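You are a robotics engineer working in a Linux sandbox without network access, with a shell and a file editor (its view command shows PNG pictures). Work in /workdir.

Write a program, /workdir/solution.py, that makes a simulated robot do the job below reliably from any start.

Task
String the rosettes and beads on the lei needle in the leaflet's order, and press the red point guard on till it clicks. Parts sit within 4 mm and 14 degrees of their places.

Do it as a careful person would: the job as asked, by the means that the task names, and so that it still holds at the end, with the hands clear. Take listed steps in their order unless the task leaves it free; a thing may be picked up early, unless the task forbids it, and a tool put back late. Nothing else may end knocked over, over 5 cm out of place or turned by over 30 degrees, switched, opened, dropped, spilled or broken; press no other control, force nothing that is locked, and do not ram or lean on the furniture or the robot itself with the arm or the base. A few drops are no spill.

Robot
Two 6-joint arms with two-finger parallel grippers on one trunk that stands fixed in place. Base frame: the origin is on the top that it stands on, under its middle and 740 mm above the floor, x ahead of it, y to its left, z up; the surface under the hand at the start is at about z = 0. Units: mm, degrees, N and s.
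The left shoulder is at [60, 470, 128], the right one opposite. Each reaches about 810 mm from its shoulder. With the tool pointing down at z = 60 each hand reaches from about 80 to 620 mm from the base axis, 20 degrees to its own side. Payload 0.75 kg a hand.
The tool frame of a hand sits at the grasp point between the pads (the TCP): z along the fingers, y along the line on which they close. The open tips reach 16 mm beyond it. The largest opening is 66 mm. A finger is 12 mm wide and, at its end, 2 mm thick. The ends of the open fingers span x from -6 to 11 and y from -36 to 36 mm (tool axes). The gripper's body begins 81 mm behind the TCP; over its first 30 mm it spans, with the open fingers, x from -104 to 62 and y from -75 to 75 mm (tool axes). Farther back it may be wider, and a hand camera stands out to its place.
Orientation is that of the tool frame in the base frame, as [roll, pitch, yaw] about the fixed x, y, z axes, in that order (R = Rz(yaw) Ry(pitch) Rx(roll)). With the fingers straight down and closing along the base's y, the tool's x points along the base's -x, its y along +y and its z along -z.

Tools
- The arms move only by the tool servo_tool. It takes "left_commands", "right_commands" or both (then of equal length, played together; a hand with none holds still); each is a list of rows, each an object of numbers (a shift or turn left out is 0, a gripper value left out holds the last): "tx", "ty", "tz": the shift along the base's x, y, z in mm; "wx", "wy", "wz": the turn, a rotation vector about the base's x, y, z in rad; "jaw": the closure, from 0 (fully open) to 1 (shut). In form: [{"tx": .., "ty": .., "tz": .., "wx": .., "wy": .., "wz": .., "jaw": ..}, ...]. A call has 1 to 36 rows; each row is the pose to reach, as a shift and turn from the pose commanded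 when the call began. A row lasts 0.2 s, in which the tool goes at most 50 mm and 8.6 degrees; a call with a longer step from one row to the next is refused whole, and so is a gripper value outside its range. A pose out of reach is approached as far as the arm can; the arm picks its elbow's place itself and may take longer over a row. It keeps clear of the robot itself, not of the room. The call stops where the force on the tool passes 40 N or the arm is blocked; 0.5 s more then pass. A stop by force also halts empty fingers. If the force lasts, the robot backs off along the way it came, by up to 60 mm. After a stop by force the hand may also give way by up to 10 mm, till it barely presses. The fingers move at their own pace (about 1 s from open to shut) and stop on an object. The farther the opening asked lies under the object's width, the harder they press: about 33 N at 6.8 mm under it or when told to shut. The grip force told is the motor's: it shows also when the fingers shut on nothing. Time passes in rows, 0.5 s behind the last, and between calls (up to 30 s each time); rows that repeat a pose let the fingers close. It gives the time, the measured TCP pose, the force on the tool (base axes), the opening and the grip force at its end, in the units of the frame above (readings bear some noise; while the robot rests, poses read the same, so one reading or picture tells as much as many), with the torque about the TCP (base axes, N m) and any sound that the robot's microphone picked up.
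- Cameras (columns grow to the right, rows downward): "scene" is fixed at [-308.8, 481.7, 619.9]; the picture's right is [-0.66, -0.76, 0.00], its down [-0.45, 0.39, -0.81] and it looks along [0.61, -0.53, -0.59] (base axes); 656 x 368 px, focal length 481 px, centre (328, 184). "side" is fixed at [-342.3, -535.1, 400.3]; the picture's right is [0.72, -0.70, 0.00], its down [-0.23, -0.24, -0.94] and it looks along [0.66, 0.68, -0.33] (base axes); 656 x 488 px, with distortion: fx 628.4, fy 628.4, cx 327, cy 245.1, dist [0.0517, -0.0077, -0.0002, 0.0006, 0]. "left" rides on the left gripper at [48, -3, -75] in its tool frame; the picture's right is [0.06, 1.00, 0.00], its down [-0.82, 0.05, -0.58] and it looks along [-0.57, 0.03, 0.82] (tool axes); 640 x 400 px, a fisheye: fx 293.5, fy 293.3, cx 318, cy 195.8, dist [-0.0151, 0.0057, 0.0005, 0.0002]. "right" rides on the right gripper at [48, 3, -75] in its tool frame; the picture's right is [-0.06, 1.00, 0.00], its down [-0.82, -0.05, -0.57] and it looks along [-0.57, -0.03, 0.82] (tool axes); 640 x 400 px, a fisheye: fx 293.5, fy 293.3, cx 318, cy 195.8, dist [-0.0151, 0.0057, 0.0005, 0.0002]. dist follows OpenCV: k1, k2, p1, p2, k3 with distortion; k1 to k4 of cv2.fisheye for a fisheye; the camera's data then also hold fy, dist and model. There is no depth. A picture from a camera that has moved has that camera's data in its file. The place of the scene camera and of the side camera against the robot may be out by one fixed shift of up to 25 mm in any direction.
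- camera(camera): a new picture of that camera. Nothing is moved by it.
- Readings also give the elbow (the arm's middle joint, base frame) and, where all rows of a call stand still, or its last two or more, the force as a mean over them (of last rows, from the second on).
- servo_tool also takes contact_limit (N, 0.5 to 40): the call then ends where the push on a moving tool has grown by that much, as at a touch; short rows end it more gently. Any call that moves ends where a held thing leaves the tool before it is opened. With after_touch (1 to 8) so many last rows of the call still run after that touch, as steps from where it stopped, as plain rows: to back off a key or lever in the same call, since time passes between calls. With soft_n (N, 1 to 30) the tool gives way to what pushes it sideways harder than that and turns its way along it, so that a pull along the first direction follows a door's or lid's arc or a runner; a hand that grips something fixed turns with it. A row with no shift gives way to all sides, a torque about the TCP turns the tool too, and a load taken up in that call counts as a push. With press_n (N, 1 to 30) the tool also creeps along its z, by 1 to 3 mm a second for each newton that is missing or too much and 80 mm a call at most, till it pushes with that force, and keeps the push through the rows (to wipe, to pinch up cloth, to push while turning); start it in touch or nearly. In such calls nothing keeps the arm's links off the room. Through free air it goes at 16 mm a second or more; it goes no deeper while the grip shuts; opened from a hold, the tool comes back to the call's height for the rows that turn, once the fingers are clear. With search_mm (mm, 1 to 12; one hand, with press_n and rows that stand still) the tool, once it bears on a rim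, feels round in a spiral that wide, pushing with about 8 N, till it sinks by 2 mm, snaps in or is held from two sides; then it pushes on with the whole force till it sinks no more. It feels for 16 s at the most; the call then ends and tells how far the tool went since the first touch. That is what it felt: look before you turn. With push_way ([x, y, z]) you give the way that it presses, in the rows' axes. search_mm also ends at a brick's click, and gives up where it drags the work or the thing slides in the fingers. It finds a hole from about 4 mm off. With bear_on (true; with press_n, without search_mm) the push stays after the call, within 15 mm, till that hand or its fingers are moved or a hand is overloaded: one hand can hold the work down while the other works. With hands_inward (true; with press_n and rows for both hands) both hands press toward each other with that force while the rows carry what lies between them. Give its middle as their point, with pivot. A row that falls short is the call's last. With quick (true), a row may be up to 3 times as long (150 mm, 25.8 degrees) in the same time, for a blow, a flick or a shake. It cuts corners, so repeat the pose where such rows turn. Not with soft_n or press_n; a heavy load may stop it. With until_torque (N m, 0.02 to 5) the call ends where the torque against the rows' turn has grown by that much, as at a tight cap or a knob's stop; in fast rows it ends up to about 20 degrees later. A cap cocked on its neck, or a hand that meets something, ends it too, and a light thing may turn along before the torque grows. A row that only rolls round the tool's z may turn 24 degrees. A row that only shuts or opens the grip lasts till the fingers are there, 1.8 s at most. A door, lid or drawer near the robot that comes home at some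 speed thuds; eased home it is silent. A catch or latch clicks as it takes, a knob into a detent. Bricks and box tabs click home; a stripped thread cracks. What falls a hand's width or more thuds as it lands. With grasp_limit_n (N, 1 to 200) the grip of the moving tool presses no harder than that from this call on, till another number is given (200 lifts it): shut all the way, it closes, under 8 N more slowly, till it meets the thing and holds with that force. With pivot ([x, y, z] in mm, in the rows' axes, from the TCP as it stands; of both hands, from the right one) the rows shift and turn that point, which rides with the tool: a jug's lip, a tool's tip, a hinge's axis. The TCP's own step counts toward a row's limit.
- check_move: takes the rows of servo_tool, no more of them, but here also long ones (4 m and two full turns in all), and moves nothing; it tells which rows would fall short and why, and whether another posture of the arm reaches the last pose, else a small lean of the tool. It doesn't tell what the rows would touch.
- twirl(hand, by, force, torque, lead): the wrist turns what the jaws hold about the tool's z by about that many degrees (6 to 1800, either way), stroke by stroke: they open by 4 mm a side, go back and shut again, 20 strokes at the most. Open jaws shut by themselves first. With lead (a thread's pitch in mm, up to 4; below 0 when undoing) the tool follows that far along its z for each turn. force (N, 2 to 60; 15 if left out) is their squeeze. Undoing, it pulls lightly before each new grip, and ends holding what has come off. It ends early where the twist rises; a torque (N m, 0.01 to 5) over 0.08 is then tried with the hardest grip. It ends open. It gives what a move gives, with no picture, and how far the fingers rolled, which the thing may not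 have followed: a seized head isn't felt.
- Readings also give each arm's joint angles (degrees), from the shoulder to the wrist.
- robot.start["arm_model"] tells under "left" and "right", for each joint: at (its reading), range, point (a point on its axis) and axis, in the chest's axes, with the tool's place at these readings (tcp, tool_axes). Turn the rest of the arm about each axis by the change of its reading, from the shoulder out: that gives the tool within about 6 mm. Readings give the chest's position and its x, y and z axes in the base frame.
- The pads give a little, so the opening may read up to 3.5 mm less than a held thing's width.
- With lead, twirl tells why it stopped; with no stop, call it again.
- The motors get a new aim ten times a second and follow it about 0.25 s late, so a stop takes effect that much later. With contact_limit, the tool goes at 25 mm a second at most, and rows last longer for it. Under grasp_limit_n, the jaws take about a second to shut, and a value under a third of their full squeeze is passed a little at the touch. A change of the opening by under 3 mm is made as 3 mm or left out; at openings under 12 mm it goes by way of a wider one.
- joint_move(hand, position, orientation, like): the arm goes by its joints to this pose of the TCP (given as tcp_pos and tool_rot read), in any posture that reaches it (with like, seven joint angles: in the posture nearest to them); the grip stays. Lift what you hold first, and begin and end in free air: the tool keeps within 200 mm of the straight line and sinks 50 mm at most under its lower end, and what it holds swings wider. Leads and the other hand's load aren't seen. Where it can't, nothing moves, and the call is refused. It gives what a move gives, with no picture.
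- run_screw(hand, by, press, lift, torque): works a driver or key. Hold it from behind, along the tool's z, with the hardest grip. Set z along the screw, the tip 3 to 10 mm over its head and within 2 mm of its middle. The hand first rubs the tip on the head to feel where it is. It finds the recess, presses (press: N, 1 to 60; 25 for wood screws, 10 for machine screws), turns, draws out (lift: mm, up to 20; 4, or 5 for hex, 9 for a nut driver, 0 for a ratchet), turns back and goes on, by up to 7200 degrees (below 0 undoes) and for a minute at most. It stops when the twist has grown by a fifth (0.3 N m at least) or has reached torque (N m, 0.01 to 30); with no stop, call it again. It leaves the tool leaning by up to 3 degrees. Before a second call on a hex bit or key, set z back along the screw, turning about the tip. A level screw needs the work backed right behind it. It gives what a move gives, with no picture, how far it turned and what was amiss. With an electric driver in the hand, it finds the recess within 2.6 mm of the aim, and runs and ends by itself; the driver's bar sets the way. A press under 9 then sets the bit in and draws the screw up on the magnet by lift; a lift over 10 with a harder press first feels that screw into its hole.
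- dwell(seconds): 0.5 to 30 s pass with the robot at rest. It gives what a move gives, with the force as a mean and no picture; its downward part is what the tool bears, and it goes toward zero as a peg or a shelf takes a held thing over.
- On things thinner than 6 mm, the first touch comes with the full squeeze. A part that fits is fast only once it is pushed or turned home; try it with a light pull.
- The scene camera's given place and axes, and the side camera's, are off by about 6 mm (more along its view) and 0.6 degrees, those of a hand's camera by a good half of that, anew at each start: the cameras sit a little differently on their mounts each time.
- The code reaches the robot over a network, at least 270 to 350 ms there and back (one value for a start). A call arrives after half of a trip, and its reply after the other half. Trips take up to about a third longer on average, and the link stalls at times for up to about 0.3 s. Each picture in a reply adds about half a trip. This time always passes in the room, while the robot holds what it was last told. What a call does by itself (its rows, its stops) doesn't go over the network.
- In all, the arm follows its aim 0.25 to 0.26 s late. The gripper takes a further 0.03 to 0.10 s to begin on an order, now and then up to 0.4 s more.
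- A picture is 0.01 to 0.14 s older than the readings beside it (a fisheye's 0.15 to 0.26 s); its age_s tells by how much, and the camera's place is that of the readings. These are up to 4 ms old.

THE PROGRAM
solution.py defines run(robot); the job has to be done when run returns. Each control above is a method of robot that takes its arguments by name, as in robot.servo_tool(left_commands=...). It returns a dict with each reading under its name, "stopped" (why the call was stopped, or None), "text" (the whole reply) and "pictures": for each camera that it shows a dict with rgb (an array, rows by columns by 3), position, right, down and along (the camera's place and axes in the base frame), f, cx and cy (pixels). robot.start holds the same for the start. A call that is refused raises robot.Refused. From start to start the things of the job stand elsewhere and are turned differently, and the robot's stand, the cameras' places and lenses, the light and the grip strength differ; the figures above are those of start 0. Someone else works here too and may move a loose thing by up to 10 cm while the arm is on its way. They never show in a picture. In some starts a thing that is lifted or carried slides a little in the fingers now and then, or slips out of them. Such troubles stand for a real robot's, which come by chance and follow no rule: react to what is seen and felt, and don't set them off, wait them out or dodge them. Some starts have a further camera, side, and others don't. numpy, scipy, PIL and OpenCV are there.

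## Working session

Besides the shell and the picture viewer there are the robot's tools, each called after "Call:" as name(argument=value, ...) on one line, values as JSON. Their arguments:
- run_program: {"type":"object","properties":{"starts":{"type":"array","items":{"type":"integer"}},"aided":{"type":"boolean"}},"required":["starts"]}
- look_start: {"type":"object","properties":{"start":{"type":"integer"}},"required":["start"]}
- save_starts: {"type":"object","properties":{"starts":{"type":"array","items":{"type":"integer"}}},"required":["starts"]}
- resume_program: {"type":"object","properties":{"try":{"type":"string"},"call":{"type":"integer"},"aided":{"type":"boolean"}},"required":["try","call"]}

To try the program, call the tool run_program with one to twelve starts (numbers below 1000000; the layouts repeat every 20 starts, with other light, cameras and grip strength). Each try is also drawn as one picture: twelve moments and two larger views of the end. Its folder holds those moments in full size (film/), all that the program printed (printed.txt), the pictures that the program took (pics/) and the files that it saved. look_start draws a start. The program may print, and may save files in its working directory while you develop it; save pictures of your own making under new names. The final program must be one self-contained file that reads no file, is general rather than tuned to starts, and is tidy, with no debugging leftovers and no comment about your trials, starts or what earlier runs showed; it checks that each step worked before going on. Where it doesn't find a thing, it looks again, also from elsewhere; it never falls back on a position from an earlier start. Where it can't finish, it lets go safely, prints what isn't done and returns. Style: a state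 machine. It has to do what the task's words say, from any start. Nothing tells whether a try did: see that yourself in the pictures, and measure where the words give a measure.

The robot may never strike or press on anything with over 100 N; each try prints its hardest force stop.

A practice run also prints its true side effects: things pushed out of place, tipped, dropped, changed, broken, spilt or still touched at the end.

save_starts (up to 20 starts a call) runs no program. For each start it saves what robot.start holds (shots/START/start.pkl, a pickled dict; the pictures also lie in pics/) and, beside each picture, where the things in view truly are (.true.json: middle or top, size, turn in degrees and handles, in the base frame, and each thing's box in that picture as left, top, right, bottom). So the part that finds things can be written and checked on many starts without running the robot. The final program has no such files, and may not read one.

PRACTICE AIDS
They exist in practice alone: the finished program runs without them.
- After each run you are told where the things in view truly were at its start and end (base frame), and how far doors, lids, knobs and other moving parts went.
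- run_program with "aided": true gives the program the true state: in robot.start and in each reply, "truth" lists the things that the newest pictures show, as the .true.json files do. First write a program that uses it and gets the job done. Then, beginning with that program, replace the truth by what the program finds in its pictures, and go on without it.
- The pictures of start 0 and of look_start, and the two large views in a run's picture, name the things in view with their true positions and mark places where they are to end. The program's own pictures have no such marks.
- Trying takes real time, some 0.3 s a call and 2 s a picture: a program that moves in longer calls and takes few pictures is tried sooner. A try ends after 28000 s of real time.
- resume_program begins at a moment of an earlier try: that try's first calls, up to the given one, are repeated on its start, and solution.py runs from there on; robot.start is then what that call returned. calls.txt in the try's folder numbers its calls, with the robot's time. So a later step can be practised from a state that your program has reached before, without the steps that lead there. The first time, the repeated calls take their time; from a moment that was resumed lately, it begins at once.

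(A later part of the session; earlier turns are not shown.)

```bash
cd /workdir && cat src/e_survey.py src/f_parts.py
```

```text
# ----------------------------------------------------------------------------- calibration and survey

BOARD_EDGES = ((-95, 165), (-330, 330))  # the board and its pins, measured from the needle
ROSETTE_PINS = [(x, y) for x in (-30, 60) for y in (125, 205, 285)]
BEAD_PINS = [(x, y) for x in (-35, 35) for y in (-120, -185, -250)] + [(105, -185)]
FINGER_END = 17.0
ERROR_SPREAD = np.r_[1.0, 1.2, 1.2, 1.5, 1.5, 2.5, [1.0] * 5, [4.0] * 3, [0.8] * 3]


def finger_corners(width):
    """The inner corners of the finger ends on the camera's side, in the tool frame."""
    return np.array([(6.0, side * (width / 2 + 0.4), FINGER_END) for side in (-1, 1)])


def seen_corners(view):
    """Where those corners show in a picture: the index and pixel of each one that stands out clearly."""
    place, axes = view.arm.camera_in_tool()
    for index, guess in enumerate(view.pixels((finger_corners(view.width) - place) @ axes)):
        inward, zoom, reach = 1 - 2 * index, 4, 26
        patch = cv2.getRectSubPix(view.rgb, (2 * reach + 1,) * 2, tuple(guess), patchType=cv2.CV_32F).mean(-1)
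        patch = cv2.resize(cv2.GaussianBlur(patch, (0, 0), 0.6), None, fx=zoom, fy=zoom, interpolation=cv2.INTER_CUBIC)
        limit, corner = 0.5 * view.level(), None
        for _ in range(2):
            labels = ndimage.label(patch < limit)[0]
            rows, columns = np.nonzero(labels == max(np.bincount(labels[-1], minlength=2)[1:].argmax() + 1, 1))
            if not len(rows):
                break
            best = np.argmax(0.6 * inward * columns - 0.8 * rows)
            corner = np.array([columns[best], rows[best]])
            near = patch[max(corner[1] - 6 * zoom, 0):corner[1] + 6 * zoom, max(corner[0] - 6 * zoom, 0):corner[0] + 6 * zoom]
            limit = (np.percentile(near, 3) + np.percentile(near, 60)) / 2
        if corner is not None and np.all((corner > 4 * zoom) & (corner < len(patch) - 4 * zoom)):
            yield index, guess + (corner + 0.5) / zoom - 0.5 - reach


def grouped(found, gate):
    """Sightings gathered by the thing that they show, the most often seen first."""
    groups, left = [], list(found)
    places = {id(s): s.place() for s in found}
    while left:
        def company(seed):
            nearest = {}
            for s in sorted(left, key=lambda s: -norm(places[id(s)] - places[id(seed)])):
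                if s.kind is seed.kind and norm(places[id(s)] - places[id(seed)]) < gate:
                    nearest[id(s.view)] = s
            return list(nearest.values())

        groups.append(max(map(company, left), key=len))
        left = [s for s in left if not any(s is t for t in groups[-1])]
    return groups


def adjust(arms, groups, corners):
    """Fit the arms' errors and the things' places to the sightings and the finger corners."""
    views = list({id(s.view): s.view for group in groups for s in group}.values())
    heights = np.array([usual_height(group[0].kind) for group in groups])
    slack = np.array([1.5 if group[0].kind.form in ("rosette", "disc") else 6.0 for group in groups])
    seen = [[(i, s.pixel) for i, group in enumerate(groups) for s in group if s.view is view] for view in views]
    seen = [(view, [i for i, _ in pairs], np.array([pixel for _, pixel in pairs])) for view, pairs in zip(views, seen)]
    size = len(ERROR_SPREAD)

    def softened(misses):
        return (misses / (1 + (norm(misses)[:, None] / 2.5) ** 2) ** 0.25).ravel()

    def misses(x):
        places, out = x[2 * size:].reshape(-1, 3), []
        for arm, errors in zip(arms, (x[:size], x[size:2 * size])):
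            own = [entry for entry in seen if entry[0].arm is arm]
            eyes = arm.eye(np.array([view.q for view, _, _ in own]).reshape(-1, 6), errors)
            out += [softened((view.pixels((places[which] - eye) @ axes) - pixels) / 0.8)
                    for (view, which, pixels), eye, axes in zip(own, *eyes)]
            place, axes = arm.camera_in_tool(errors)
            tips = [(view, finger_corners(view.width)[index], pixel) for view, index, pixel in corners if view.arm is arm]
            if tips:
                lens, points, pixels = tips[0][0], np.array([t[1] for t in tips]), np.array([t[2] for t in tips])
                out.append(softened((lens.pixels((points - place) @ axes) - pixels) / 0.8))
            out.append(errors / ERROR_SPREAD)
        return np.concatenate(out + [(places[:, 2] - heights) / slack])

    guess = [arm.errors for arm in arms] + [np.median([s.place() for s in group], 0) for group in groups]
    x = optimize.least_squares(misses, np.concatenate(guess), ftol=1e-4, max_nfev=25).x
    for arm, errors in zip(arms, (x[:size], x[size:2 * size])):
        arm.errors = errors


def located(group):
    """The place where the sightings of one thing meet."""
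    guess = np.median([s.place() for s in group], 0)
    return optimize.least_squares(lambda p: np.r_[np.ravel([s.view.project(p) - s.pixel for s in group]), (p[2] - guess[2]) / 6],
                                  guess, loss="soft_l1").x


def crossing(starts, rays, other_starts, other_rays):
    """Where pairs of rays come closest, and by how much they miss each other there."""
    normal = np.cross(rays, other_rays)
    along = np.sum(np.cross(other_starts - starts, other_rays) * normal, -1) / np.maximum(norm(normal) ** 2, 1e-9)
    return starts + rays * along[:, None], np.abs(np.sum((other_starts - starts) * unit(normal), -1))


def find_easel(views):
    """The planes that bound the leaflet on its easel (outward normal, offset), from its print seen in stereo."""
    sift, prints = cv2.SIFT_create(contrastThreshold=0.03), []
    ys, zs = np.meshgrid(np.arange(480, -480, -1.0), np.arange(330, -60, -1.0))
    for view in views:
        pixels = view.project(np.stack([430 + 0.5 * zs, ys, zs], -1)).astype(np.float32)
        free = cv2.remap(1 - view.hidden(), pixels, None, cv2.INTER_NEAREST)
        face = cv2.remap(cv2.cvtColor(view.rgb, cv2.COLOR_RGB2GRAY), pixels, None, cv2.INTER_CUBIC)
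        marks, looks = sift.detectAndCompute(face, cv2.erode(free, disc(4)))
        if len(marks) > 10:
            columns, rows = np.array([mark.pt for mark in marks]).astype(int).T
            prints.append((view.eye()[0], view.rays(pixels[rows, columns]), looks))
    points = [np.zeros((0, 3))]
    for i, (eye, rays, looks) in enumerate(prints):
        for other_eye, other_rays, other_looks in prints[:i]:
            pairs = [(a.queryIdx, a.trainIdx) for a, b in cv2.BFMatcher().knnMatch(looks, other_looks, 2) if a.distance < 0.8 * b.distance]
            if pairs and norm(eye - other_eye) > 60:
                first, second = np.transpose(pairs)
                spots, miss = crossing(eye, rays[first], other_eye, other_rays[second])
                points.append(spots[(miss < 4) & (spots[:, 0] > 250) & (spots[:, 2] > 15) & (spots[:, 2] < 320)])
    points, best = np.vstack(points), np.zeros((0, 3))
    for trio in np.random.default_rng(0).integers(0, max(len(points), 1), (400 * (len(points) > 2), 3)):
        normal = unit(np.cross(*(points[trio[1:]] - points[trio[0]])))
        on_plane = points[np.abs((points - points[trio[0]]) @ normal) < 4]
        if 0.25 < abs(normal[2]) < 0.65 and len(on_plane) > len(best):
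            best = on_plane
    if len(best) < 25:
        return None
    middle = best.mean(0)
    front = np.linalg.svd(best - middle, full_matrices=False)[2][2]
    front *= np.sign(front[2])
    side = unit(np.cross(UP, front))
    ends = np.percentile(best @ side, [1, 99])
    unseen = max(LEAFLET_WIDTH - np.ptp(ends), 0) + 5
    return np.array([(*front, front @ middle + 4), (*side, ends[1] + unseen), (*-side, unseen - ends[0]), (*UP, LEAFLET_TOP)])


def lay_board(stand, rosettes):
    """The board as a solid, and its pins as posts; its turn about the stand follows from the rosettes on their pins."""
    def fit(angle):
        pins = stand + np.array(ROSETTE_PINS) @ turn(UP * np.radians(angle))[:2, :2].T
        return sum(min(norm(pins - place).min(), 20) for place in rosettes) + abs(angle) / 100

    axes = turn(UP * np.radians(min(np.arange(-180, 180, 0.5), key=fit)))
    sides = [(*way * axes[:, i], way * (axes[:2, i] @ stand + edge)) for i in (0, 1) for way, edge in zip((-1, 1), BOARD_EDGES[i])]
    pins = [(*stand + axes[:2, :2] @ pin, 2.0, top) for pins, top in ((ROSETTE_PINS, 23.0), (BEAD_PINS, 15.0)) for pin in pins]
    return np.array(sides + [(*UP, BOARD_TOP)]), pins


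# ----------------------------------------------------------------------------- measuring from close by

NEEDLE_TIP, COLLAR_TOP, DISC_TOP = 197.0, 35.0, 27.0
HOLE_RIM = (2.0, 3.1)  # radii just inside and just outside a hole's edge
GLOSS = 0.95  # a bead's rim mirrors its surroundings, so it looks this much narrower than it is
PROFILES = {"rosette": [(21.7, -4), (23.6, -1.5), (23.6, 1.5), (21.7, 4)],
            "guard": [(7.0, -10.5), (7.0, 2.5), (6.4, 5.4), (4.9, 8.1), (2.7, 9.9), (0.5, 10.5)],
            "disc": [(55.0, -9), (55.0, 5), (51.0, 9)]}


@dataclass(eq=False)
class Thing:
    """A part, or the stand, with its middle and the direction of its hole (None until seen from close by)."""
    kind: Kind
    place: np.ndarray
    axis: np.ndarray = None
    scale: float = 1.0

    def stands(self):
        return self.axis is None or abs(self.axis[2]) > 0.9

    def post(self):
        size = max(self.kind.radius, self.kind.half)
        return (*self.place[:2], size, self.place[2] + (self.kind.half if self.kind.form == "rosette" else size))


def lattice(reach, count):
    """Level shifts in a square grid."""
    steps = np.linspace(-reach, reach, count)
    return np.array([(x, y, 0.0) for x in steps for y in steps])


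def circle(count):
    angles = np.linspace(0, 2 * np.pi, count, endpoint=False)
    return np.column_stack([np.cos(angles), np.sin(angles)])


def silhouette(view, thing):
    """The corners of a thing's outline in the picture, and the outward normals of the sides that follow them."""
    kind, axis = thing.kind, thing.axis
    if kind.form == "bead":
        angles = np.linspace(-1, 1, 13) * np.arcsin(kind.half / kind.radius)
        rings = kind.radius * np.column_stack([GLOSS * np.cos(angles), np.sin(angles)])
    else:
        rings = np.array(PROFILES[kind.form])
    points = rings[:, 1, None, None] * axis + rings[:, 0, None, None] * (circle(48) @ np.array(across(axis)))
    pixels = view.project(thing.place + thing.scale * points.reshape(-1, 3))
    corners = pixels[cv2.convexHull(pixels.astype(np.float32), returnPoints=False)[:, 0]]
    return corners, unit(np.roll(corners, -1, 0) - corners)[:, ::-1] * [1, -1]


def edges(view, thing, reach):
    """Pixels on the thing's true outline, sought within reach (a share of its size) of the expected one."""
    kind = thing.kind
    corners, normals = silhouette(view, thing)
    sides = np.roll(corners, -1, 0) - corners
    way = np.r_[0, np.cumsum(norm(sides))]
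    marks = np.linspace(0, way[-1], 60, endpoint=False)
    side = np.searchsorted(way, marks, "right") - 1
    starts, normals = corners[side] + unit(sides[side]) * (marks - way[side])[:, None], normals[side]
    reach = max(reach * way[-1] / (2 * np.pi), 2.5)
    steps = np.arange(-reach - 3, reach + 3.1, 0.5)
    lines = starts[:, None] + steps[:, None] * normals[:, None]
    rgb = sum(view.colours(lines + k * normals[:, None, ::-1] * [1, -1]) for k in (-1, 0, 1)) / 3
    change = norm(rgb[:, 8:-4] - rgb[:, 4:-8])
    if kind.hue is None:
        body = np.median(view.colours(0.8 * starts + 0.2 * view.project(thing.place)), 0)
        likeness = np.exp(-(np.log((rgb.mean(-1) + 12) / (body.mean() + 12)) / 0.45) ** 2 - (np.abs(tint(rgb) - tint(body)) / 0.15) ** 2)
    else:
        turned = tint(rgb) * np.exp(-1j * np.radians(kind.hue))
        likeness = np.clip((turned.real - 1.5 * np.abs(turned.imag)) / kind.strength - 0.3, 0, 1)
        if kind is STAND:
            change = 200 * (turned.real[:, 4:-8] - turned.real[:, 8:-4])
    score = change * (likeness[:, :-12] - likeness[:, 12:])
    rows, best = np.arange(len(starts)), score.argmax(1)
    weights = np.maximum(change - 0.6 * change[rows, best, None], 0) * (np.abs(np.arange(score.shape[1]) - best[:, None]) <= 3)
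    found = starts + normals * ((weights @ steps[6:-6]) / np.maximum(weights.sum(1), 1e-9))[:, None]
    beyond = (found + 3 * normals).astype(np.float32)[:, None]
    covered = cv2.remap(view.hidden(), beyond, None, cv2.INTER_NEAREST, borderValue=1)[:, 0] > 0
    return found[~covered & (score[rows, best] > 5) & (change[rows, best] > 0)]


def mouth(view, thing, axis, spread):
    """The pixel of the hole's mouth, sought within spread (degrees) of the axis, or None if none stands out."""
    grid = lattice(1, 61)[:, :2]
    offsets, towards = grid[norm(grid) <= 1] @ np.array(across(axis)), view.eye()[0] - thing.place
    axis = axis * np.sign(axis @ towards)
    if thing.kind.form == "bead":
        normals = apply(turn(offsets * np.radians(spread)), axis)
        normals = normals[angle_between(normals, towards) < 68]
        spots = thing.place + thing.kind.half * normals
    else:
        spots, normals = thing.place + thing.kind.half * axis + 5 * offsets, np.tile(axis, (len(offsets), 1))
    if not len(spots) or thing.kind.form not in ("bead", "rosette"):
        return None
    first = unit(np.cross(normals, across(axis)[0]))
    spokes = circle(16) @ np.stack([first, np.cross(normals, first)], 1)
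    inner, outer = (np.log(view.colours(view.project(spots[:, None] + radius * spokes)) + 12) for radius in HOLE_RIM)
    contrast = norm(outer - inner) * np.where((outer - inner).sum(-1) > 0, 1.0, 0.6)
    score = np.sort(contrast, 1)[:, 1:9].mean(1)
    weights = np.maximum(score - 0.7 * score.max(), 0) * (norm(spots - spots[score.argmax()]) < 1.5)
    return view.project(weights @ spots / weights.sum()) if score.max() > 0.2 else None


def shape_misses(thing, evidence):
    """By how much the thing's outline and mouth miss what the views show, with large misses softened."""
    misses = []
    for view, pixels, opening in evidence:
        corners, normals = silhouette(view, thing)
        misses.append((pixels @ normals.T - np.sum(corners * normals, 1)).max(1))
        if opening is not None:
            facing = np.sign(thing.axis @ (view.eye()[0] - thing.place))
            misses.append(np.tile(view.project(thing.place + facing * (thing.kind.half - 1.0) * thing.axis) - opening, 8))
    misses = np.concatenate(misses) / 0.6
    return np.sign(misses) * np.sqrt(np.log1p(misses ** 2))


def fit_shape(thing, evidence, depth_slack, tilt_slack):
    """The thing shifted, tilted and scaled a little so as to suit the evidence best."""
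    sideways, depth = np.array(across(thing.axis)), unit(thing.place - evidence[-1][0].eye()[0])

    def varied(x):
        return Thing(thing.kind, thing.place + x[:3], turn(np.radians(x[3:5]) @ sideways) @ thing.axis, thing.scale + x[5] / 100)

    def misses(x):
        return np.r_[shape_misses(varied(x), evidence), x[:3] @ depth / depth_slack, x[3:5] / tilt_slack, (varied(x).scale - 1) / 0.02]

    return varied(optimize.least_squares(misses, np.zeros(6), x_scale=[1, 1, 1, 6, 6, 3], ftol=2e-3, max_nfev=15).x)


def measure(views, thing, depth_slack=6.0, tilt_slack=10.0):
    """The thing as the close views show it, or None if they do not agree on it."""
    known, form = thing.axis is not None, thing.kind.form
    thing = replace(thing, axis=thing.axis if known else UP)
    evidence = [(view, edges(view, thing, 0.7 if form == "guard" and not known else 0.3), None) for view in views]
    if min(len(pixels) for _, pixels, _ in evidence) < 12:
        return None
    thing = fit_shape(thing, evidence, depth_slack, 0.1)
    evidence = [(view, pixels, mouth(view, thing, *((thing.axis, 30) if known or form != "bead" else (unit(view.eye()[0] - thing.place), 68))))
                for view, pixels, _ in evidence]
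    starts = [thing]
    if not known and form in ("bead", "guard"):
        axes = [UP] + [attitude(heading, lean)[:, 0] for heading in range(0, 360, 15) for lean in (0, 20, 40, 55)]
        likely = sorted((replace(thing, axis=axis) for axis in axes), key=lambda t: norm(shape_misses(t, evidence)))
        starts = likely[:2] + [replace(thing, axis=likely[0].axis * [-1, -1, 1])]
    thing = min((fit_shape(start, evidence, depth_slack, tilt_slack) for start in starts), key=lambda t: norm(shape_misses(t, evidence)))
    evidence = [(view, edges(view, thing, 0.0), opening) for view, _, opening in evidence]
    if min(len(pixels) for _, pixels, _ in evidence) < 12:
        return None
    thing = fit_shape(thing, evidence, depth_slack, tilt_slack)
    misfit = max(np.mean(shape_misses(thing, [entry]) ** 2) for entry in evidence)
    measure.info = misfit, [len(e[1]) for e in evidence], [e[2] is not None for e in evidence], [e[1] for e in evidence], [e[2] for e in evidence]
    return thing if misfit < 1.25 and abs(thing.scale - 1) < 0.08 else None


def seek(view, thing, shifts, depth_slack=1.0, tilt_slack=0.1):
    """The thing as one view shows it: where it is expected, or else near one of these shifts from there."""
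    found = measure([view], thing, depth_slack, tilt_slack)
    if found is None:
        moved = [replace(thing, place=thing.place + shift) for shift in shifts]
        for guess in sorted(moved, key=lambda t: -len(edges(view, t, 0.15)))[:3]:
            found = found or measure([view], guess, 2 * depth_slack, tilt_slack)
    return found


def needle_line(view, stand):
    """A level line through the bare needle's point, as its normal and offset, or None if the needle does not show."""
    foot = view.on_level(view.project(stand.place + (COLLAR_TOP - DISC_TOP + STAND.half) * UP), NEEDLE_TIP)
    point = np.r_[stand.place[:2], NEEDLE_TIP]
    normal, shifts = unit(np.cross(UP, point - foot)), np.arange(-7, 7.01, 0.1)
    strip = foot + np.linspace(0.6, 0.95, 12)[:, None] * (point + shifts[:, None, None] * normal - foot)
    profile = np.log(view.colours(view.project(strip)) + 12).mean(1)
    contrast = norm(profile - ndimage.median_filter(profile, (75, 1), mode="nearest"))
    weights = np.maximum(contrast - 0.4 * contrast.max(), 0) * (np.abs(shifts - shifts[contrast.argmax()]) < 2.5)
    return (normal[:2], normal @ point + weights @ shifts / weights.sum()) if contrast.max() > 0.12 else None
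```

```bash
cd /workdir && cat src/g_plan.py && sed -n 1,260p src/h_job.py
```

```text
# ----------------------------------------------------------------------------- planning

STANDING_LEAN, LYING_LEAN = 30.0, 58.0  # the hand's lean at the needle, for parts that were taken standing or lying
PICK_LEANS = (-36.0, 40.0)
HEADINGS = np.arange(-180.0, 180.0, 15.0)
HOVER = 48.0


@dataclass
class Grasp:
    """A way to take a part: the hand, its attitude, and the lean at which it will hold the part upright, if it will."""
    arm: Arm
    thing: Thing
    heading: float
    lean: float
    upright: float

    def rot(self):
        return attitude(self.heading, self.lean)

    def opening(self):
        return min(2 * self.thing.kind.radius + 15, WIDEST)

    def point(self):
        """Where between the fingers the part's middle has to lie for their ends to stay just above its support."""
        kind, lean = self.thing.kind, np.radians(self.lean)
        height = kind.half if self.thing.stands() else kind.radius
        if kind.form == "rosette" and self.thing.place[2] > 17:
            height += 4
        inset = np.clip(3.3 + 0.7 * (height - 7) + max(30 - abs(self.lean), 0) / 11, 2, 6)
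        depth = np.clip((height - 2.4 - inset * abs(np.sin(lean))) / np.cos(lean), 1, 7)
        return np.array([np.sign(lean) * (inset - 6), 0.0, FINGER_END - depth])

    def tcp(self):
        return self.thing.place - self.rot() @ self.point()


@dataclass
class Station:
    """How an arm comes to the needle, and where it finds the stand and (for each lean) the needle's point."""
    heading: float
    lookout: np.ndarray  # from the needle's point to where the camera sees the stand past a held part
    stand: Thing
    tips: dict


def merit(room, p, rot, opening, rise=HOVER):
    """How roomy and easy a pose and the way down to it are; None if they will not do."""
    chain = room.arm.chain
    q = chain.solve(p, rot)
    if q is None:
        return None
    path = room.rise(q, p[2] + rise)
    gaps = room.gaps(path, opening)
    fingers, body = gaps[:, FINGERS].min(), gaps[:, BODY].min()
    if chain.pose(path[-1])[0][2] < p[2] + rise - 1 or fingers < -2 or body < 4:
        return None
    joints = np.degrees(path[-1])
    stretch = norm(chain.links(q)[2][4] - chain.shoulder) / chain.span
    strain = (max(abs(joints[3]) - 40, 0) + max(45 - joints[4], 0) + max(joints[4] - 105, 0) + max(abs(joints[5]) - 130, 0)) / 5
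    return 2 * min(fingers, 10) + min(body, 30) - strain - 60 * max(stretch - 0.7, 0)


def ways_to_string(thing):
    """Headings and leans (at the part, at the needle) that bring the part upright with level jaws."""
    if thing.stands():
        return [(heading, STANDING_LEAN, STANDING_LEAN) for heading in HEADINGS]
    ways = []
    for axis in [thing.axis] + [-thing.axis] * (thing.kind.form == "bead"):
        tilt = angle_between(axis, UP)
        for upright in (STANDING_LEAN, LYING_LEAN):
            for heading, lean in ((bearing(axis), upright - tilt), (bearing(-axis), upright + tilt)):
                allowed = np.clip(lean, *PICK_LEANS)
                if abs(allowed - lean) < 7:
                    ways.append((heading, allowed, upright))
    return ways


def ways_to_shift(thing):
    """Headings and leans at which the part can be taken so as to lay it down elsewhere."""
    headings = HEADINGS[::2] if thing.stands() else (bearing(thing.axis), bearing(-thing.axis))
    return [(heading, lean, None) for heading in headings for lean in (30.0, 15.0, 0.0, -15.0)]


# ----------------------------------------------------------------------------- the job

OVERVIEW = [(290, 120, 310, -175, -25, 66), (350, 130, 310, -100, 25, 66), (250, 60, 300, -95, 35, 40),
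            (130, 90, 300, -110, 25, 66), (170, 200, 300, -150, 30, 50), (280, 270, 300, -80, 35, 20),
            (240, 380, 300, 180, 15, 66), (300, 310, 310, 115, 10, 66)]  # left hand's x, y, z, heading, lean, opening
REST = np.array([300.0, 480.0, 320.0])
UNSEEN_EASEL = np.array([(-1, 0, 0, -480.0), (0, 0, 1, LEAFLET_TOP)])
UNSEEN_STAND = (300, 0, 300, NEEDLE_TIP + 18)
RETRY_SHIFTS = np.vstack([np.zeros((2, 2)), 1.5 * circle(6)[[0, 3, 1, 4, 2, 5]], 3.0 * circle(10)])
ROSETTE_GRIP = 44.0
MOST_PUSH = 30.0
MOST_SETBACKS = 12


class Job:
    """The state machine: each state does one step, checks it, and returns the state that follows."""

    def __init__(self, robot):
        self.arms = [Arm(robot, hand) for hand in HANDS]
        self.arm = None
        self.easel, self.board, self.pins, self.stand = UNSEEN_EASEL, None, [], None
        self.stations, self.loose, self.overview = {}, [], []
        self.grasp = self.held = None
        self.strung, self.setbacks, self.misses, self.failed = 0, 0, 0, []

    def run(self):
        state = self.survey
        while state:
            try:
                state = state()
            except Trouble as trouble:
                print(f"Setback: {trouble}.")
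                self.setbacks += 1
                state = self.recover if self.setbacks <= MOST_SETBACKS else self.give_up

    # ---- states

    def survey(self):
        """Look the table over with both hands, calibrate the arms by what they see, and find the things."""
        self.stand, self.loose = None, []
        for arm in self.arms:
            self.rest(arm)
        for arm in self.arms:
            self.overview += self.look_over(arm)
            arm.white = neutral([view.rgb for view in self.overview if view.arm is arm])
        found = [s for view in self.overview for s in sightings(view)]
        corners = [(view, *corner) for view in self.overview for corner in seen_corners(view)]
        groups = [group for group in grouped(found, 40) if len(group) >= 3]
        if len(groups) < 6:
            raise Trouble("too few things are in sight")
        adjust(self.arms, groups, corners)
        easel = find_easel(self.overview)
        if easel is None:
            raise Trouble("the leaflet is not in sight")
        self.easel = easel
        groups = self.confirmed(found)
        adjust(self.arms, groups, corners)
        things = [Thing(group[0].kind, located(group)) for group in groups]
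        self.stand = next((replace(thing, axis=UP) for thing in things if thing.kind is STAND), None)
        if self.stand is None:
            raise Trouble("the needle stand is not in sight")
        self.loose = [thing for thing in things if thing.kind is not STAND]
        self.board, self.pins = lay_board(self.stand.place[:2], [t.place[:2] for t in self.loose if t.kind.form == "rosette"])
        return self.sight_needle

    def sight_needle(self):
        """Find, while the needle is still bare, where its point lies for each arm."""
        for arm in self.arms[::-1]:
            if arm not in self.stations:
                self.stations[arm] = self.set_up_station(arm)
        self.setbacks = 0
        return self.choose

    def choose(self):
        """Decide which part comes next, and how to take it."""
        if self.strung == len(LEAFLET_ORDER):
            return self.press
        things = [thing for thing in self.loose if thing.kind is self.wanted()]
        if not things:
            return self.search
        self.grasp = self.best_grasp(things, ways_to_string) or self.best_grasp(things, ways_to_shift)
        if self.grasp is None:
            self.loose = [thing for thing in self.loose if thing not in things]
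            raise Trouble(f"no hand can get at the {self.wanted().name}")
        return self.inspect

    def search(self):
        """Look for the wanted part all over the table."""
        found = []
        for arm in sorted(self.arms, key=lambda arm: arm is not self.arm):
            for view in self.look_over(arm):
                found += sightings(view, KINDS[:-1])
                self.take_note(found)
                if any(thing.kind is self.wanted() for thing in self.loose):
                    return self.choose
        raise Trouble(f"the {self.wanted().name} is not in sight")

    def inspect(self):
        """Measure the part from two sides, and see that the grasp still suits it."""
        grasp, thing = self.grasp, self.grasp.thing
        self.failed.append(grasp)
        views = self.look_round(grasp.arm, grasp.tcp(), grasp.heading, grasp.lean, WIDEST)
        found = [s for view in views for s in sightings(view, KINDS[:-1])]
        guesses = [s.place() for s in found[::-1] if s.kind is thing.kind and norm(s.place() - thing.place) < 20]
        seen = None
        for place in [thing.place] + guesses:
            seen = seen or measure(views, Thing(thing.kind, place))
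        if seen is None:
            self.loose.remove(thing)
            self.take_note(found)
            raise Trouble(f"the {thing.kind.name} is no longer where it was")
        thing.place, thing.axis = seen.place, seen.axis
        self.take_note(found)
        for heading, lean, upright in (ways_to_string if grasp.upright else ways_to_shift)(thing):
            if upright == grasp.upright and abs(wrapped(heading - grasp.heading)) < 10 and abs(lean - grasp.lean) < 10:
                self.grasp = Grasp(grasp.arm, thing, heading, lean, upright)
                if self.rate(self.grasp) is not None:
                    return self.take
        if len(self.failed) > 3 * MOST_SETBACKS:
            raise Trouble(f"the {thing.kind.name} looks different each time")
        return self.choose

    def take(self):
        """Go down round the part, grip it and lift it."""
        grasp, arm, thing = self.grasp, self.grasp.arm, self.grasp.thing
        self.go(arm, grasp.tcp() + 34 * UP, grasp.rot(), grasp.opening())
        seen = measure([arm.look()], thing, 0.5, 1.0)
        if seen is None or norm(seen.place - thing.place) > 4:
            raise Trouble(f"the {thing.kind.name} has moved")
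        short = arm.lower(grasp.point(), seen.place, grasp.rot(), seen.place[2] + 8, 1.2)
        if short > 2.5:
            raise Trouble(f"the fingers met something beside the {thing.kind.name}")
        arm.set_opening(ROSETTE_GRIP if thing.kind.form == "rosette" else 0)
        if not arm.holds() or not -6 < arm.width - 2 * thing.kind.radius < 2:
            raise Trouble(f"the {thing.kind.name} is not properly between the fingers")
        p, rot = arm.pose()
        self.held = Thing(thing.kind, (seen.place - p) @ rot * [1, 0, 1], seen.axis @ rot)
        self.loose.remove(thing)
        arm.lift(25)
        return self.carry if grasp.upright else self.lay_down

    def lay_down(self):
        """Lay the part down on a free spot, turned so that it can be taken for the needle."""
        self.set_down(lambda thing: self.best_grasp([thing], ways_to_string))
        return self.choose

    def carry(self):
        """Bring the part beside the needle, and see whether the stand is still in its place."""
        self.watch_stand(self.grasp.arm)
        return self.thread

    def thread(self):
        """Lower the part over the needle's point; if it is held up there, lift it and try a little aside."""
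        arm, kind, station = self.grasp.arm, self.held.kind, self.stations[self.grasp.arm]
        tip, depth = station.tips[self.grasp.upright], 9.0 if kind is GUARD else kind.half + 8
        self.go(arm, *self.held_over(tip + HOVER * UP), None)
        for _ in range(3):
            self.check_hold()
            rot = self.held_over(tip)[1]
            entry = self.held.place - kind.half * rot[2]
            aside = np.r_[RETRY_SHIFTS[self.misses % len(RETRY_SHIFTS)], 0]
            short = arm.lower(entry, tip + aside - depth * UP, rot, tip[2] + 3, 0.6)
            if short < (4.5 if kind is GUARD else 3) and self.check_hold() < 1.5:
                station.tips[self.grasp.upright] = tip + 0.7 * aside
                return self.release
            self.misses += 1
            arm.lift(depth - short + 25)
        raise Trouble(f"the {kind.name} does not go over the needle's point")

    def release(self):
        """Let the part slide down, and see that it sits on the needle."""
        arm, kind = self.grasp.arm, self.held.kind
        arm.nudge(UP * max(arm.lag() - 3, 0) / 2)
        self.held = None
        arm.set_opening(self.grasp.opening())
        arm.lift(30)
        view = self.watch_stand(arm)
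        if self.on_needle(view) is None:
            before = sum(thing.kind is kind for thing in self.loose)
            self.take_note([s for arm in self.arms for view in self.look_over(arm) for s in sightings(view, [kind])])
            if sum(thing.kind is kind for thing in self.loose) > max(before, LEAFLET_ORDER[self.strung + 1:].count(kind)):
                raise Trouble(f"the {kind.name} fell beside the needle")
        print(f"The {kind.name} is on the needle.")
        self.strung, self.setbacks, self.misses, self.failed = self.strung + 1, 0, 0, []
        return self.choose

    def press(self):
        """Press the guard home with the shut fingers."""
        if any(arm.clicks for arm in self.arms):
            return self.finish
        guard = Thing(GUARD, self.tip() + 2 * UP, UP)
        above, ways = guard.place + (GUARD.half + FINGER_END) * UP, []
        for arm in self.arms:
            room = self.room(arm, arm_aside=True)
            ways += [(worth - 2 * abs(lean), arm, heading, lean) for heading in HEADINGS[::2] for lean in (0, -9, 9, -18, 18)
                     if (worth := merit(room, above + 8 * UP, attitude(heading, lean), 0, 30)) is not None]
        if not ways:
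            raise Trouble("no hand can get above the point guard")
        _, arm, heading, lean = sorted(ways, key=lambda way: -way[0])[self.setbacks % len(ways)]
        seen = measure(self.look_round(arm, above - 15 * UP, heading, lean, 0), guard, 3.0, 2.0)
        if seen is None:
            raise Trouble("the point guard does not show on the needle")
        top, rot = seen.place + GUARD.half * UP, attitude(heading, lean)
        end = np.array([-GUARD.radius * np.sin(np.radians(lean)) / 2, 0, FINGER_END])
        self.go(arm, top - rot @ end + 30 * UP, rot, 0)
        arm.lower(end, top - 14 * UP, rot, top[2] + 3, 0.5, MOST_PUSH)
        arm.lift(25)
        if not arm.clicks:
            raise Trouble("the point guard has not clicked")
        return self.finish

    def finish(self):
        for arm in self.arms:
            self.rest(arm)
        print("The lei is strung and the point guard has clicked on.")

    def recover(self):
        """Get the hand clear after a setback, and go on from what it holds."""
        arm = self.arm
        if self.held is not None and not arm.holds():
            print(f"The {self.held.kind.name} has slipped out of the fingers.")
            self.held = None
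        if arm is not None:
            if self.held is None and arm.width < 2 * STAND.radius and arm.holds():
                arm.set_opening(min(arm.width + 14, WIDEST))
            if arm.pose()[0][2] < NEEDLE_TIP + HOVER:
                arm.lift(30)
        if self.held is not None:
            return self.carry if self.grasp.upright else self.lay_down
        if self.stand is None:
            return self.survey
        return self.choose if len(self.stations) == len(self.arms) else self.sight_needle

    def give_up(self):
        """Put down what the hand holds, clear the hands, and tell what is left undone."""
        steps = [self.recover, lambda: self.held and self.set_down(lambda thing: True)]
        for step in steps + [lambda arm=arm: self.rest(arm) for arm in self.arms]:
            try:
                step()
            except Trouble as trouble:
                print(f"While clearing the hands: {trouble}.")
        left = [kind.name for kind in LEAFLET_ORDER[self.strung:]]
        print("Not done: " + (f"stringing {', '.join(left)}; " if left else "") + "pressing the point guard home.")

    # ---- what is where

    def wanted(self):
        return LEAFLET_ORDER[self.strung]

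    def tip(self):
        return np.r_[self.stand.place[:2], NEEDLE_TIP]

    def stack_top(self):
        return COLLAR_TOP + sum(2 * kind.half for kind in LEAFLET_ORDER[:self.strung] if kind is not GUARD)

    def room(self, arm, thing=None, arm_aside=False):
        """What the arm has to keep clear of; on its way to a thing, that thing and its support do not count."""
        posts, solids = [UNSEEN_STAND], [self.easel]
```

```bash
cd /workdir && sed -n 260,470p src/h_job.py && cat dev/rec.py dev/exp1.py tools/build.py
```

```text
        posts, solids = [UNSEEN_STAND], [self.easel]
        if self.stand is not None:
            foot, guarded = self.stand.place[:2], self.strung == len(LEAFLET_ORDER)
            posts = [(*foot, 7 if guarded else 3, NEEDLE_TIP + 13 * guarded), (*foot, BLUE.radius if self.strung else 10, self.stack_top())]
            posts += [other.post() for other in self.loose if other is not thing]
            posts += [pin for pin in self.pins if thing is None or norm(pin[:2] - thing.place[:2]) > 8]
            if thing is None or norm(thing.place[:2] - foot) > STAND.radius:
                posts.append((*foot, STAND.radius, DISC_TOP))
            if thing is not None and outside(self.board[:4], thing.place) > 0:
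                solids.append(self.board)
        other = self.arms[1 - self.arms.index(arm)]
        return Room(arm, None if arm_aside else other, posts, solids)

    def confirmed(self, found):
        """The groups of sightings that show a thing lying about, not one on the leaflet or on the needle."""
        def lies_about(sighting):
            eye, place = sighting.view.eye()[0], sighting.place()
            ray = np.linspace(place, eye, 60)
            if outside(self.easel[:3], place) == 0:
                return False
            return not self.strung or not np.any((norm(ray[:, :2] - self.stand.place[:2]) < 16) & (ray[:, 2] < self.stack_top()) & (ray[:, 2] > COLLAR_TOP))

        return [group for group in grouped([s for s in found if lies_about(s)], 14) if len(group) >= 2]

    def take_note(self, found):
        """Add the things that the sightings show in new places."""
        for group in self.confirmed(found):
            thing = Thing(group[0].kind, located(group))
            if not any(other.kind is thing.kind and norm(other.place - thing.place) < 16 for other in self.loose):
                self.loose.append(thing)

    def rate(self, grasp):
        """The merit of a grasp, or None if it will not do."""
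        station = self.stations[grasp.arm]
        if grasp.upright and (station is None or grasp.upright not in station.tips):
            return None
        worth = merit(self.room(grasp.arm, grasp.thing, arm_aside=True), grasp.tcp(), grasp.rot(), grasp.opening())
        if worth is None:
            return None
        if grasp.upright and grasp.thing.kind.form == "rosette":
            worth += 10 * ((grasp.heading - station.heading) % 90 == 0) + 4 * (grasp.heading == station.heading)
        for tried in self.failed:
            if norm(tried.thing.place - grasp.thing.place) < 16:
                worth -= 3 + 15 * (tried.arm is grasp.arm and abs(wrapped(tried.heading - grasp.heading)) < 20)
        return worth + 2 * (grasp.arm is self.arm)

    def best_grasp(self, things, ways):
        grasps = [Grasp(arm, thing, *way) for thing in things for arm in self.arms for way in ways(thing)]
        rated = [(worth, grasp) for grasp in grasps if (worth := self.rate(grasp)) is not None]
        return max(rated, key=lambda pair: pair[0])[1] if rated else None

    # ---- moving and looking

    def reach(self, arm, p, rot, opening):
        """Move the hand to a pose, the other one standing aside; False if there is no clear way."""
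        if arm is not self.arm and self.arm is not None:
            self.rest(self.arm)
        self.arm = arm
        q = arm.chain.solve(p, rot)
        load = 0 if self.held is None else self.held.kind.radius - 6
        legs = None if q is None else self.room(arm).route(q, max(arm.width, opening or 0), load)
        if legs is not None:
            arm.travel(legs, opening)
        return legs is not None

    def go(self, arm, p, rot, opening):
        if not self.reach(arm, p, rot, opening):
            raise Trouble(f"the {arm.hand} hand has no clear way to {np.round(p)}")

    def rest(self, arm):
        place = REST * [1, arm.side, 1]
        if norm(arm.pose()[0] - place) > 40:
            self.arm = arm
            self.go(arm, place, attitude(180, 0), None)

    def look_over(self, arm):
        """Views of the table from above; after setbacks they are taken from other places."""
        shift = min(12 * self.setbacks, 50) * flat(137 * self.setbacks)
        for x, y, z, heading, lean, opening in OVERVIEW:
            if self.reach(arm, [x, y * arm.side, z] + shift, attitude(heading * arm.side, lean), opening):
                yield arm.look()

    def look_round(self, arm, p, heading, lean, opening):
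        """Two views from above a pose, some way apart."""
        views = []
        for back, side in ((42, 32), (42, -32), (60, 0), (0, 25), (0, -25), (20, 0), (-25, 0)):
            if self.reach(arm, p - back * flat(heading) + side * flat(heading + 90) + HOVER * UP, attitude(heading, lean), opening):
                views.append(arm.look())
            if len(views) == 2:
                return views
        raise Trouble(f"the {arm.hand} hand has no room to look round {np.round(p)}")

    def set_up_station(self, arm):
        """Choose the arm's heading at the needle and sight the point from all round; None if it is out of reach."""
        room, options = self.room(arm, arm_aside=True), []
        for heading in HEADINGS:
            worths = {lean: merit(room, self.tip() + 8 * UP, attitude(heading, lean), 50) for lean in (STANDING_LEAN, LYING_LEAN)}
            for side in (-1, 1) * (worths[STANDING_LEAN] is not None):
                lookout = -60 * flat(heading) + side * 120 * flat(heading + 90) + HOVER * UP
                worth = merit(room, self.tip() + lookout, attitude(heading, STANDING_LEAN), WIDEST, 15)
                leans = [lean for lean in worths if worths[lean] is not None]
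                if worth is not None:
                    options.append((worth / 2 + sum(worths[lean] + 100 for lean in leans), heading, lookout, leans))
        if not options:
            return None
        _, heading, lookout, leans = sorted(options, key=lambda option: -option[0])[self.setbacks % len(options)]
        station = Station(heading, lookout, self.stand, {})
        self.go(arm, self.tip() + lookout, attitude(heading, STANDING_LEAN), WIDEST)
        station.stand = seek(arm.look(), self.stand, lattice(105, 15))
        if station.stand is None:
            raise Trouble("the needle stand does not show")
        self.stand = station.stand
        for lean in leans:
            rot, lines = attitude(heading, lean), []
            over = self.tip() + HOVER * UP - rot @ arm.camera_in_tool()[0] * [1, 1, 0]
            for angle in (225, 135, 45, 315, 180, 270, 90):
                if len(lines) < 4 and self.reach(arm, over + 27 * flat(heading + angle), rot, WIDEST):
                    view = arm.look()
                    stand = measure([view], self.stand, 1.0, 0.1)
                    lines += [line] if stand and (line := needle_line(view, stand)) else []
            if len(lines) >= 3:
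                normals, offsets = map(np.array, zip(*lines))
                point = np.linalg.lstsq(normals, offsets, rcond=None)[0]
                if np.abs(normals @ point - offsets).max() < 0.8:
                    station.tips[lean] = np.r_[point, NEEDLE_TIP]
        if len(station.tips) < len(leans) and self.setbacks < 4:
            raise Trouble("the needle's point does not show clearly")
        return station

    def watch_stand(self, arm):
        """Look at the stand from the arm's lookout and follow it if it has moved; gives that view."""
        station = self.stations[arm]
        for _ in range(3):
            self.go(arm, np.r_[station.stand.place[:2], NEEDLE_TIP] + station.lookout, attitude(station.heading, STANDING_LEAN), None)
            view = arm.look()
            seen = seek(view, station.stand, lattice(105, 15), 0.2)
            if seen is None:
                raise Trouble("the needle stand does not show")
            shift = (seen.place - station.stand.place) * [1, 1, 0]
            if norm(shift) > 1.0:
                station.tips = {lean: tip + shift for lean, tip in station.tips.items()}
                self.stand = station.stand = replace(station.stand, place=station.stand.place + shift)
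            if norm(shift) < 10:
                break
        return view

    def on_needle(self, view):
        """The wanted part, if the view shows it on top of the others."""
        kind = self.wanted()
        height = NEEDLE_TIP + 2 if kind is GUARD else self.stack_top() + kind.half
        expected = Thing(kind, np.r_[self.stations[view.arm].tips[STANDING_LEAN][:2], height], UP)
        seen = seek(view, expected, [UP * rise for rise in (-6, -3, 3, 6)], 2.0, 3.0)
        return seen if seen and norm(seen.place - expected.place) < 8 else None

    def held_over(self, place):
        """The pose at which the hand holds its part upright, with its middle at this place."""
        rot = attitude(self.stations[self.grasp.arm].heading, self.grasp.upright)
        axis = rot @ self.held.axis
        if self.held.kind.form == "bead":
            axis *= np.sign(axis[2])
        if angle_between(axis, UP) > 4:
            rot = swing(axis, UP) @ rot
        return place - rot @ self.held.place, rot

    def check_hold(self):
        """Measure how the part sits between the fingers; gives how far it has shifted there since it was last seen."""
        arm, before = self.grasp.arm, self.held
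        view = arm.look()
        p, rot = arm.pose()
        expected = Thing(before.kind, p + rot @ before.place, rot @ before.axis)
        seen = seek(view, expected, lattice(9, 7), 0.7, 8.0)
        if not arm.holds() or seen is None:
            raise Trouble(f"the {before.kind.name} does not show between the fingers")
        self.held = Thing(before.kind, (seen.place - p) @ rot, seen.axis @ rot)
        return norm(seen.place - expected.place) + np.radians(angle_between(seen.axis, expected.axis)) * 3

    def set_down(self, suits):
        """Put the held part down on the nearest free spot of the board where it suits."""
        grasp, arm, kind = self.grasp, self.grasp.arm, self.held.kind
        height = BOARD_TOP + (kind.half if grasp.thing.stands() else kind.radius)
        room = self.room(arm)
        spots = [spot for spot in self.stand.place * [1, 1, 0] + height * UP + lattice(320, 19)
                 if (self.board[:4, :3] @ spot - self.board[:4, 3]).max() < -25 and norm(spot - self.stand.place) > 120
                 and (norm(room.posts[:, :2] - spot[:2]) - room.posts[:, 2]).min() > kind.radius + 20]
        for spot in sorted(spots, key=lambda spot: norm(spot - arm.pose()[0]))[:30]:
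            for heading in sorted(HEADINGS[::2], key=lambda heading: abs(wrapped(heading - grasp.heading))):
                rot = attitude(heading, grasp.lean)
                p, thing = spot - rot @ self.held.place, Thing(kind, spot, rot @ self.held.axis)
                if (merit(room, p, rot, grasp.opening()) or 0) > 20 and suits(thing) and self.reach(arm, p + HOVER * UP, rot, None):
                    arm.lower(self.held.place, spot - 1.5 * UP, rot, height + 5, 2.0)
                    self.held = None
                    self.loose.append(thing)
                    arm.set_opening(grasp.opening())
                    return arm.lift(30)
        raise Trouble(f"there is no free spot for the {kind.name}")


def run(robot):
    Job(robot).run()
import pickle, os, sys, time, traceback, builtins
np.set_printoptions(suppress=True, linewidth=220, precision=2)
_OUT = []; NOTE = ['']; CALLS = [0]; JOB = [None]; TRUTH = [None]
def pr(*a, f='out.txt'):
    with open(f, 'a') as fh: builtins.print(*a, file=fh)
def print(*a): pr('>>>', *a); builtins.print(*a)
NV = [0]
def _look(self):
    CALLS[0] += 1
    rep = self.robot.camera(camera=self.hand); pic = rep['pictures'][self.hand]
    v = View(self, pic); v.truth = TRUTH[0] = rep.get('truth'); v.index = NV[0]; NV[0] += 1
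    f = sys._getframe(1); tag = f.f_code.co_name + '<' + f.f_back.f_code.co_name
    r = dict(hand=self.hand, q=self.q.copy(), width=self.width, truth=v.truth, errors=self.errors.copy(), white=self.white, tag=tag, note=NOTE[0], call=CALLS[0])
    r['pic'] = dict(pic); r['pic']['rgb'] = cv2.imencode('.png', np.asarray(pic['rgb']))[1]
    with open('views.pkl', 'ab') as fh: pickle.dump(r, fh)
    return v
Arm.look = _look
_note = Arm.note
def note(self, reply):
    _note(self, reply)
    if reply is self.robot.start: return
    CALLS[0] += 1
    if reply.get('heard') or reply.get('stopped'): pr('    call', CALLS[0], 'heard', reply.get('heard'), 'stopped', reply.get('stopped'), 'w', self.width, 'F', self.force, 'at', self.pose()[0])
    if TRACE: TRACE[-1].append(np.r_[self.pose()[0] + self.pose()[1] @ TRACE[0][0] - TRACE[0][1], self.force[2], self.chain.pose(self.q)[0]])
Arm.note = note
TRACE = []
_lower = Arm.lower
def lower(self, point, goal, rot, gate, tolerance, push=None):
    p, R = self.pose(); TRACE[:] = [(point, goal), [np.r_[p + R @ point - goal, self.force[2], 0, 0, 0]]]; c0 = CALLS[0]; out = None; lag0 = self.lag()
    try:
        out = _lower(self, point, goal, rot, gate, tolerance, push); return out
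    finally:
        T = np.array(TRACE[1]); TRACE.clear(); g = gate - goal[2]; ent = T[(T[:, 2] < g + 0.3) & (T[:, 2] > g - 6)]
        pr('    lower calls %d-%d short %s start %s lag %.0f>%.0f entry %.2f after %.2f end %s Fz %.1f rot %.1f' % (c0, CALLS[0], out if out is None else round(out, 1), T[0, :3].round(0), lag0, self.lag(), norm(ent[:, :2]).max() if len(ent) else -1,
           norm(T[T[:, 2] < g, :2]).max() if (T[:, 2] < g).any() else -1, T[-1, :3].round(1), T[-1, 3], np.degrees(norm(turn_vector(rot @ self.pose()[1].T)))))
        pr(NOTE[0], c0, self.hand, 'gate', g, '\n', T[:, :4].T.round(1), f='trace.txt')
Arm.lower = lower
_measure = measure
def measure(views, thing, *a):
    measure.info = None; m = _measure(views, thing, *a); i = measure.info
    with open('meas.pkl', 'ab') as fh: pickle.dump(([v.index for v in views], thing.kind.name, thing.place, thing.axis, a, sys._getframe(1).f_code.co_name + '<' + sys._getframe(2).f_code.co_name, m and (m.place, m.axis, m.scale), i and i[:3]), fh)
    s = '    %s v%s %s: ' % (sys._getframe(2 if sys._getframe(1).f_code.co_name == 'seek' else 1).f_code.co_name, [v.index for v in views], thing.kind.name)
    if m is None: s += 'NONE %s' % (i and ('%.2f' % i[0], i[1]),)
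    else:
        s += 'd%s tilt %.0f fit %.2f n%s m%s s%.2f' % ((m.place - thing.place).round(1), angle_between(m.axis, UP), i[0], i[1], [int(x) for x in i[2]], m.scale)
        T = [t for t in views[-1].truth or [] if thing.kind.name in t['name']]
        if T:
            t = min(T, key=lambda t: norm(np.array(t['centre']) - m.place)); c = np.array(t['centre'], float)
            s += ' | err %s true %s tilt %s' % ((m.place - c)[:2 if thing.kind is STAND else 3].round(1), c, t['tilt'])
    if not (thing.kind is STAND and m and 'set_up' in s): pr(s)
    return m
def _state(name):
    f = getattr(Job, name)
    def g(self):
        JOB[0] = self; NOTE[0] = (name, self.strung); c = CALLS[0]; gr = self.grasp
        if name in ('choose', 'survey', 'search', 'recover', 'press'):
            with open('job.pkl', 'ab') as fh: pickle.dump((c, name, snapshot(self)), fh)
        if name not in ('take', 'carry', 'release'): pr('[%d] %s %d' % (c, name, self.strung), '%s %s h%.0f l%.0f u%s %s' % (gr.thing.kind.name, gr.arm.hand, gr.heading, gr.lean, gr.upright, gr.thing.place.round()) if name == 'inspect' else '')
        try: return f(self)
        except Trouble: raise
        except Exception: pr(traceback.format_exc()); raise
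        finally:
            if name == 'survey': pr('    things', [(t.kind.name[:9], *map(int, t.place)) for t in self.loose], self.stand and self.stand.place)
            if name == 'sight_needle': pr('    stations', [s and (s.heading, s.stand.place, s.tips) for s in self.stations.values()])
            if name == 'take': pr('    width %.1f squeeze %.1f held' % (gr.arm.width, gr.arm.squeeze), self.held and self.held.place, 'wanted', gr.point())
    g.__name__ = name; setattr(Job, name, g)
for _n in 'survey sight_needle choose search inspect take lay_down carry thread release press finish recover give_up'.split(): _state(_n)
def snapshot(j):
    T = lambda t: t and (t.kind.name, t.place, t.axis)
    return dict(arms=[(a.errors, a.white, a.aim, a.mount, a.clicks) for a in j.arms], arm=j.arm and j.arm.hand, easel=j.easel, board=j.board, pins=j.pins, stand=T(j.stand), loose=[T(t) for t in j.loose], strung=j.strung,
                stations={a.hand: s and (s.heading, s.lookout, T(s.stand), dict(s.tips)) for a, s in j.stations.items()})
def restore(j, d):
    K = {k.name: k for k in KINDS}; T = lambda t: t and Thing(K[t[0]], t[1], t[2]); A = {a.hand: a for a in j.arms}
    for a, (e, w, aim, mount, c) in zip(j.arms, d['arms']): a.errors, a.white, a.aim, a.mount, a.clicks = e, w, aim, mount, c
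    j.arm = A.get(d['arm']); j.easel, j.board, j.pins, j.stand, j.loose, j.strung = d['easel'], d['board'], d['pins'], T(d['stand']), [T(t) for t in d['loose']], d['strung']
    j.stations = {A[h]: s and Station(s[0], s[1], T(s[2]), s[3]) for h, s in d['stations'].items()}
def dump_start(robot): pickle.dump({k: v for k, v in robot.start.items()}, open('start.pkl', 'wb'))
def run(robot):
    dump_start(robot); t = time.time(); Job(robot).run(); pr('real time %.0f cpu %.0f' % (time.time() - t, time.process_time()))
def run(robot):
    dump_start(robot)
    st = pickle.load(open('/workdir/runs/018_start0/start.pkl', 'rb')); now = robot.start
    class R0: start = st
    arm = Arm(R0, 'left'); arm.robot = robot; _note(arm, now); arm.aim = arm.chain.pose(arm.q)
    def show(t):
        v = arm.look(); T = min((t for t in v.truth if 'blue' in t['name']), key=lambda t: norm(np.array(t['centre']) - arm.pose()[0]))
        pr(t, 'w', arm.width, 'sq', arm.squeeze, T['centre'], T['yaw'], T['tilt'], T['size'])
    show('open')
    for w in (52, 48, 45, 42, 39, 36):
        try: arm.set_opening(w)
        except Trouble as e: pr(e)
        show(w)
    arm.set_opening(60); show(60)
    arm.nudge([0, 0, 60]); arm.nudge([0, 0, -15])
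    out = unit((arm.pose()[0] - arm.chain.shoulder) * [1, 1, 0]); W = np.array([out, np.cross(UP, out), UP]); log = []
    def step(d):
        arm.nudge(np.array(d) @ W); log.append(np.r_[W @ arm.aim[0], W @ arm.chain.pose(arm.q)[0], np.degrees(arm.chain.follow(*arm.aim, arm.q)), np.degrees(arm.q)])
    for ax, s, n in ((1, .7, 14), (1, -.7, 16), (1, 0, 3), (0, .7, 14), (0, -.7, 16), (0, 0, 3), (2, -1.5, 14)):
        for i in range(n): step(np.eye(3)[ax] * s)
    np.save('steps.npy', log)
import sys,glob,os
os.chdir('/workdir')
s=''.join(open(f).read() for f in sorted(glob.glob('src/[a-z]_*.py')))
open('tools/sol.py','w').write(s)
if len(sys.argv)>1 and sys.argv[1]!='final': s+='\n\n'+''.join(open(f'dev/{a}.py').read() for a in sys.argv[1:])
if len(sys.argv)>1: open('solution.py','w').write(s)
```

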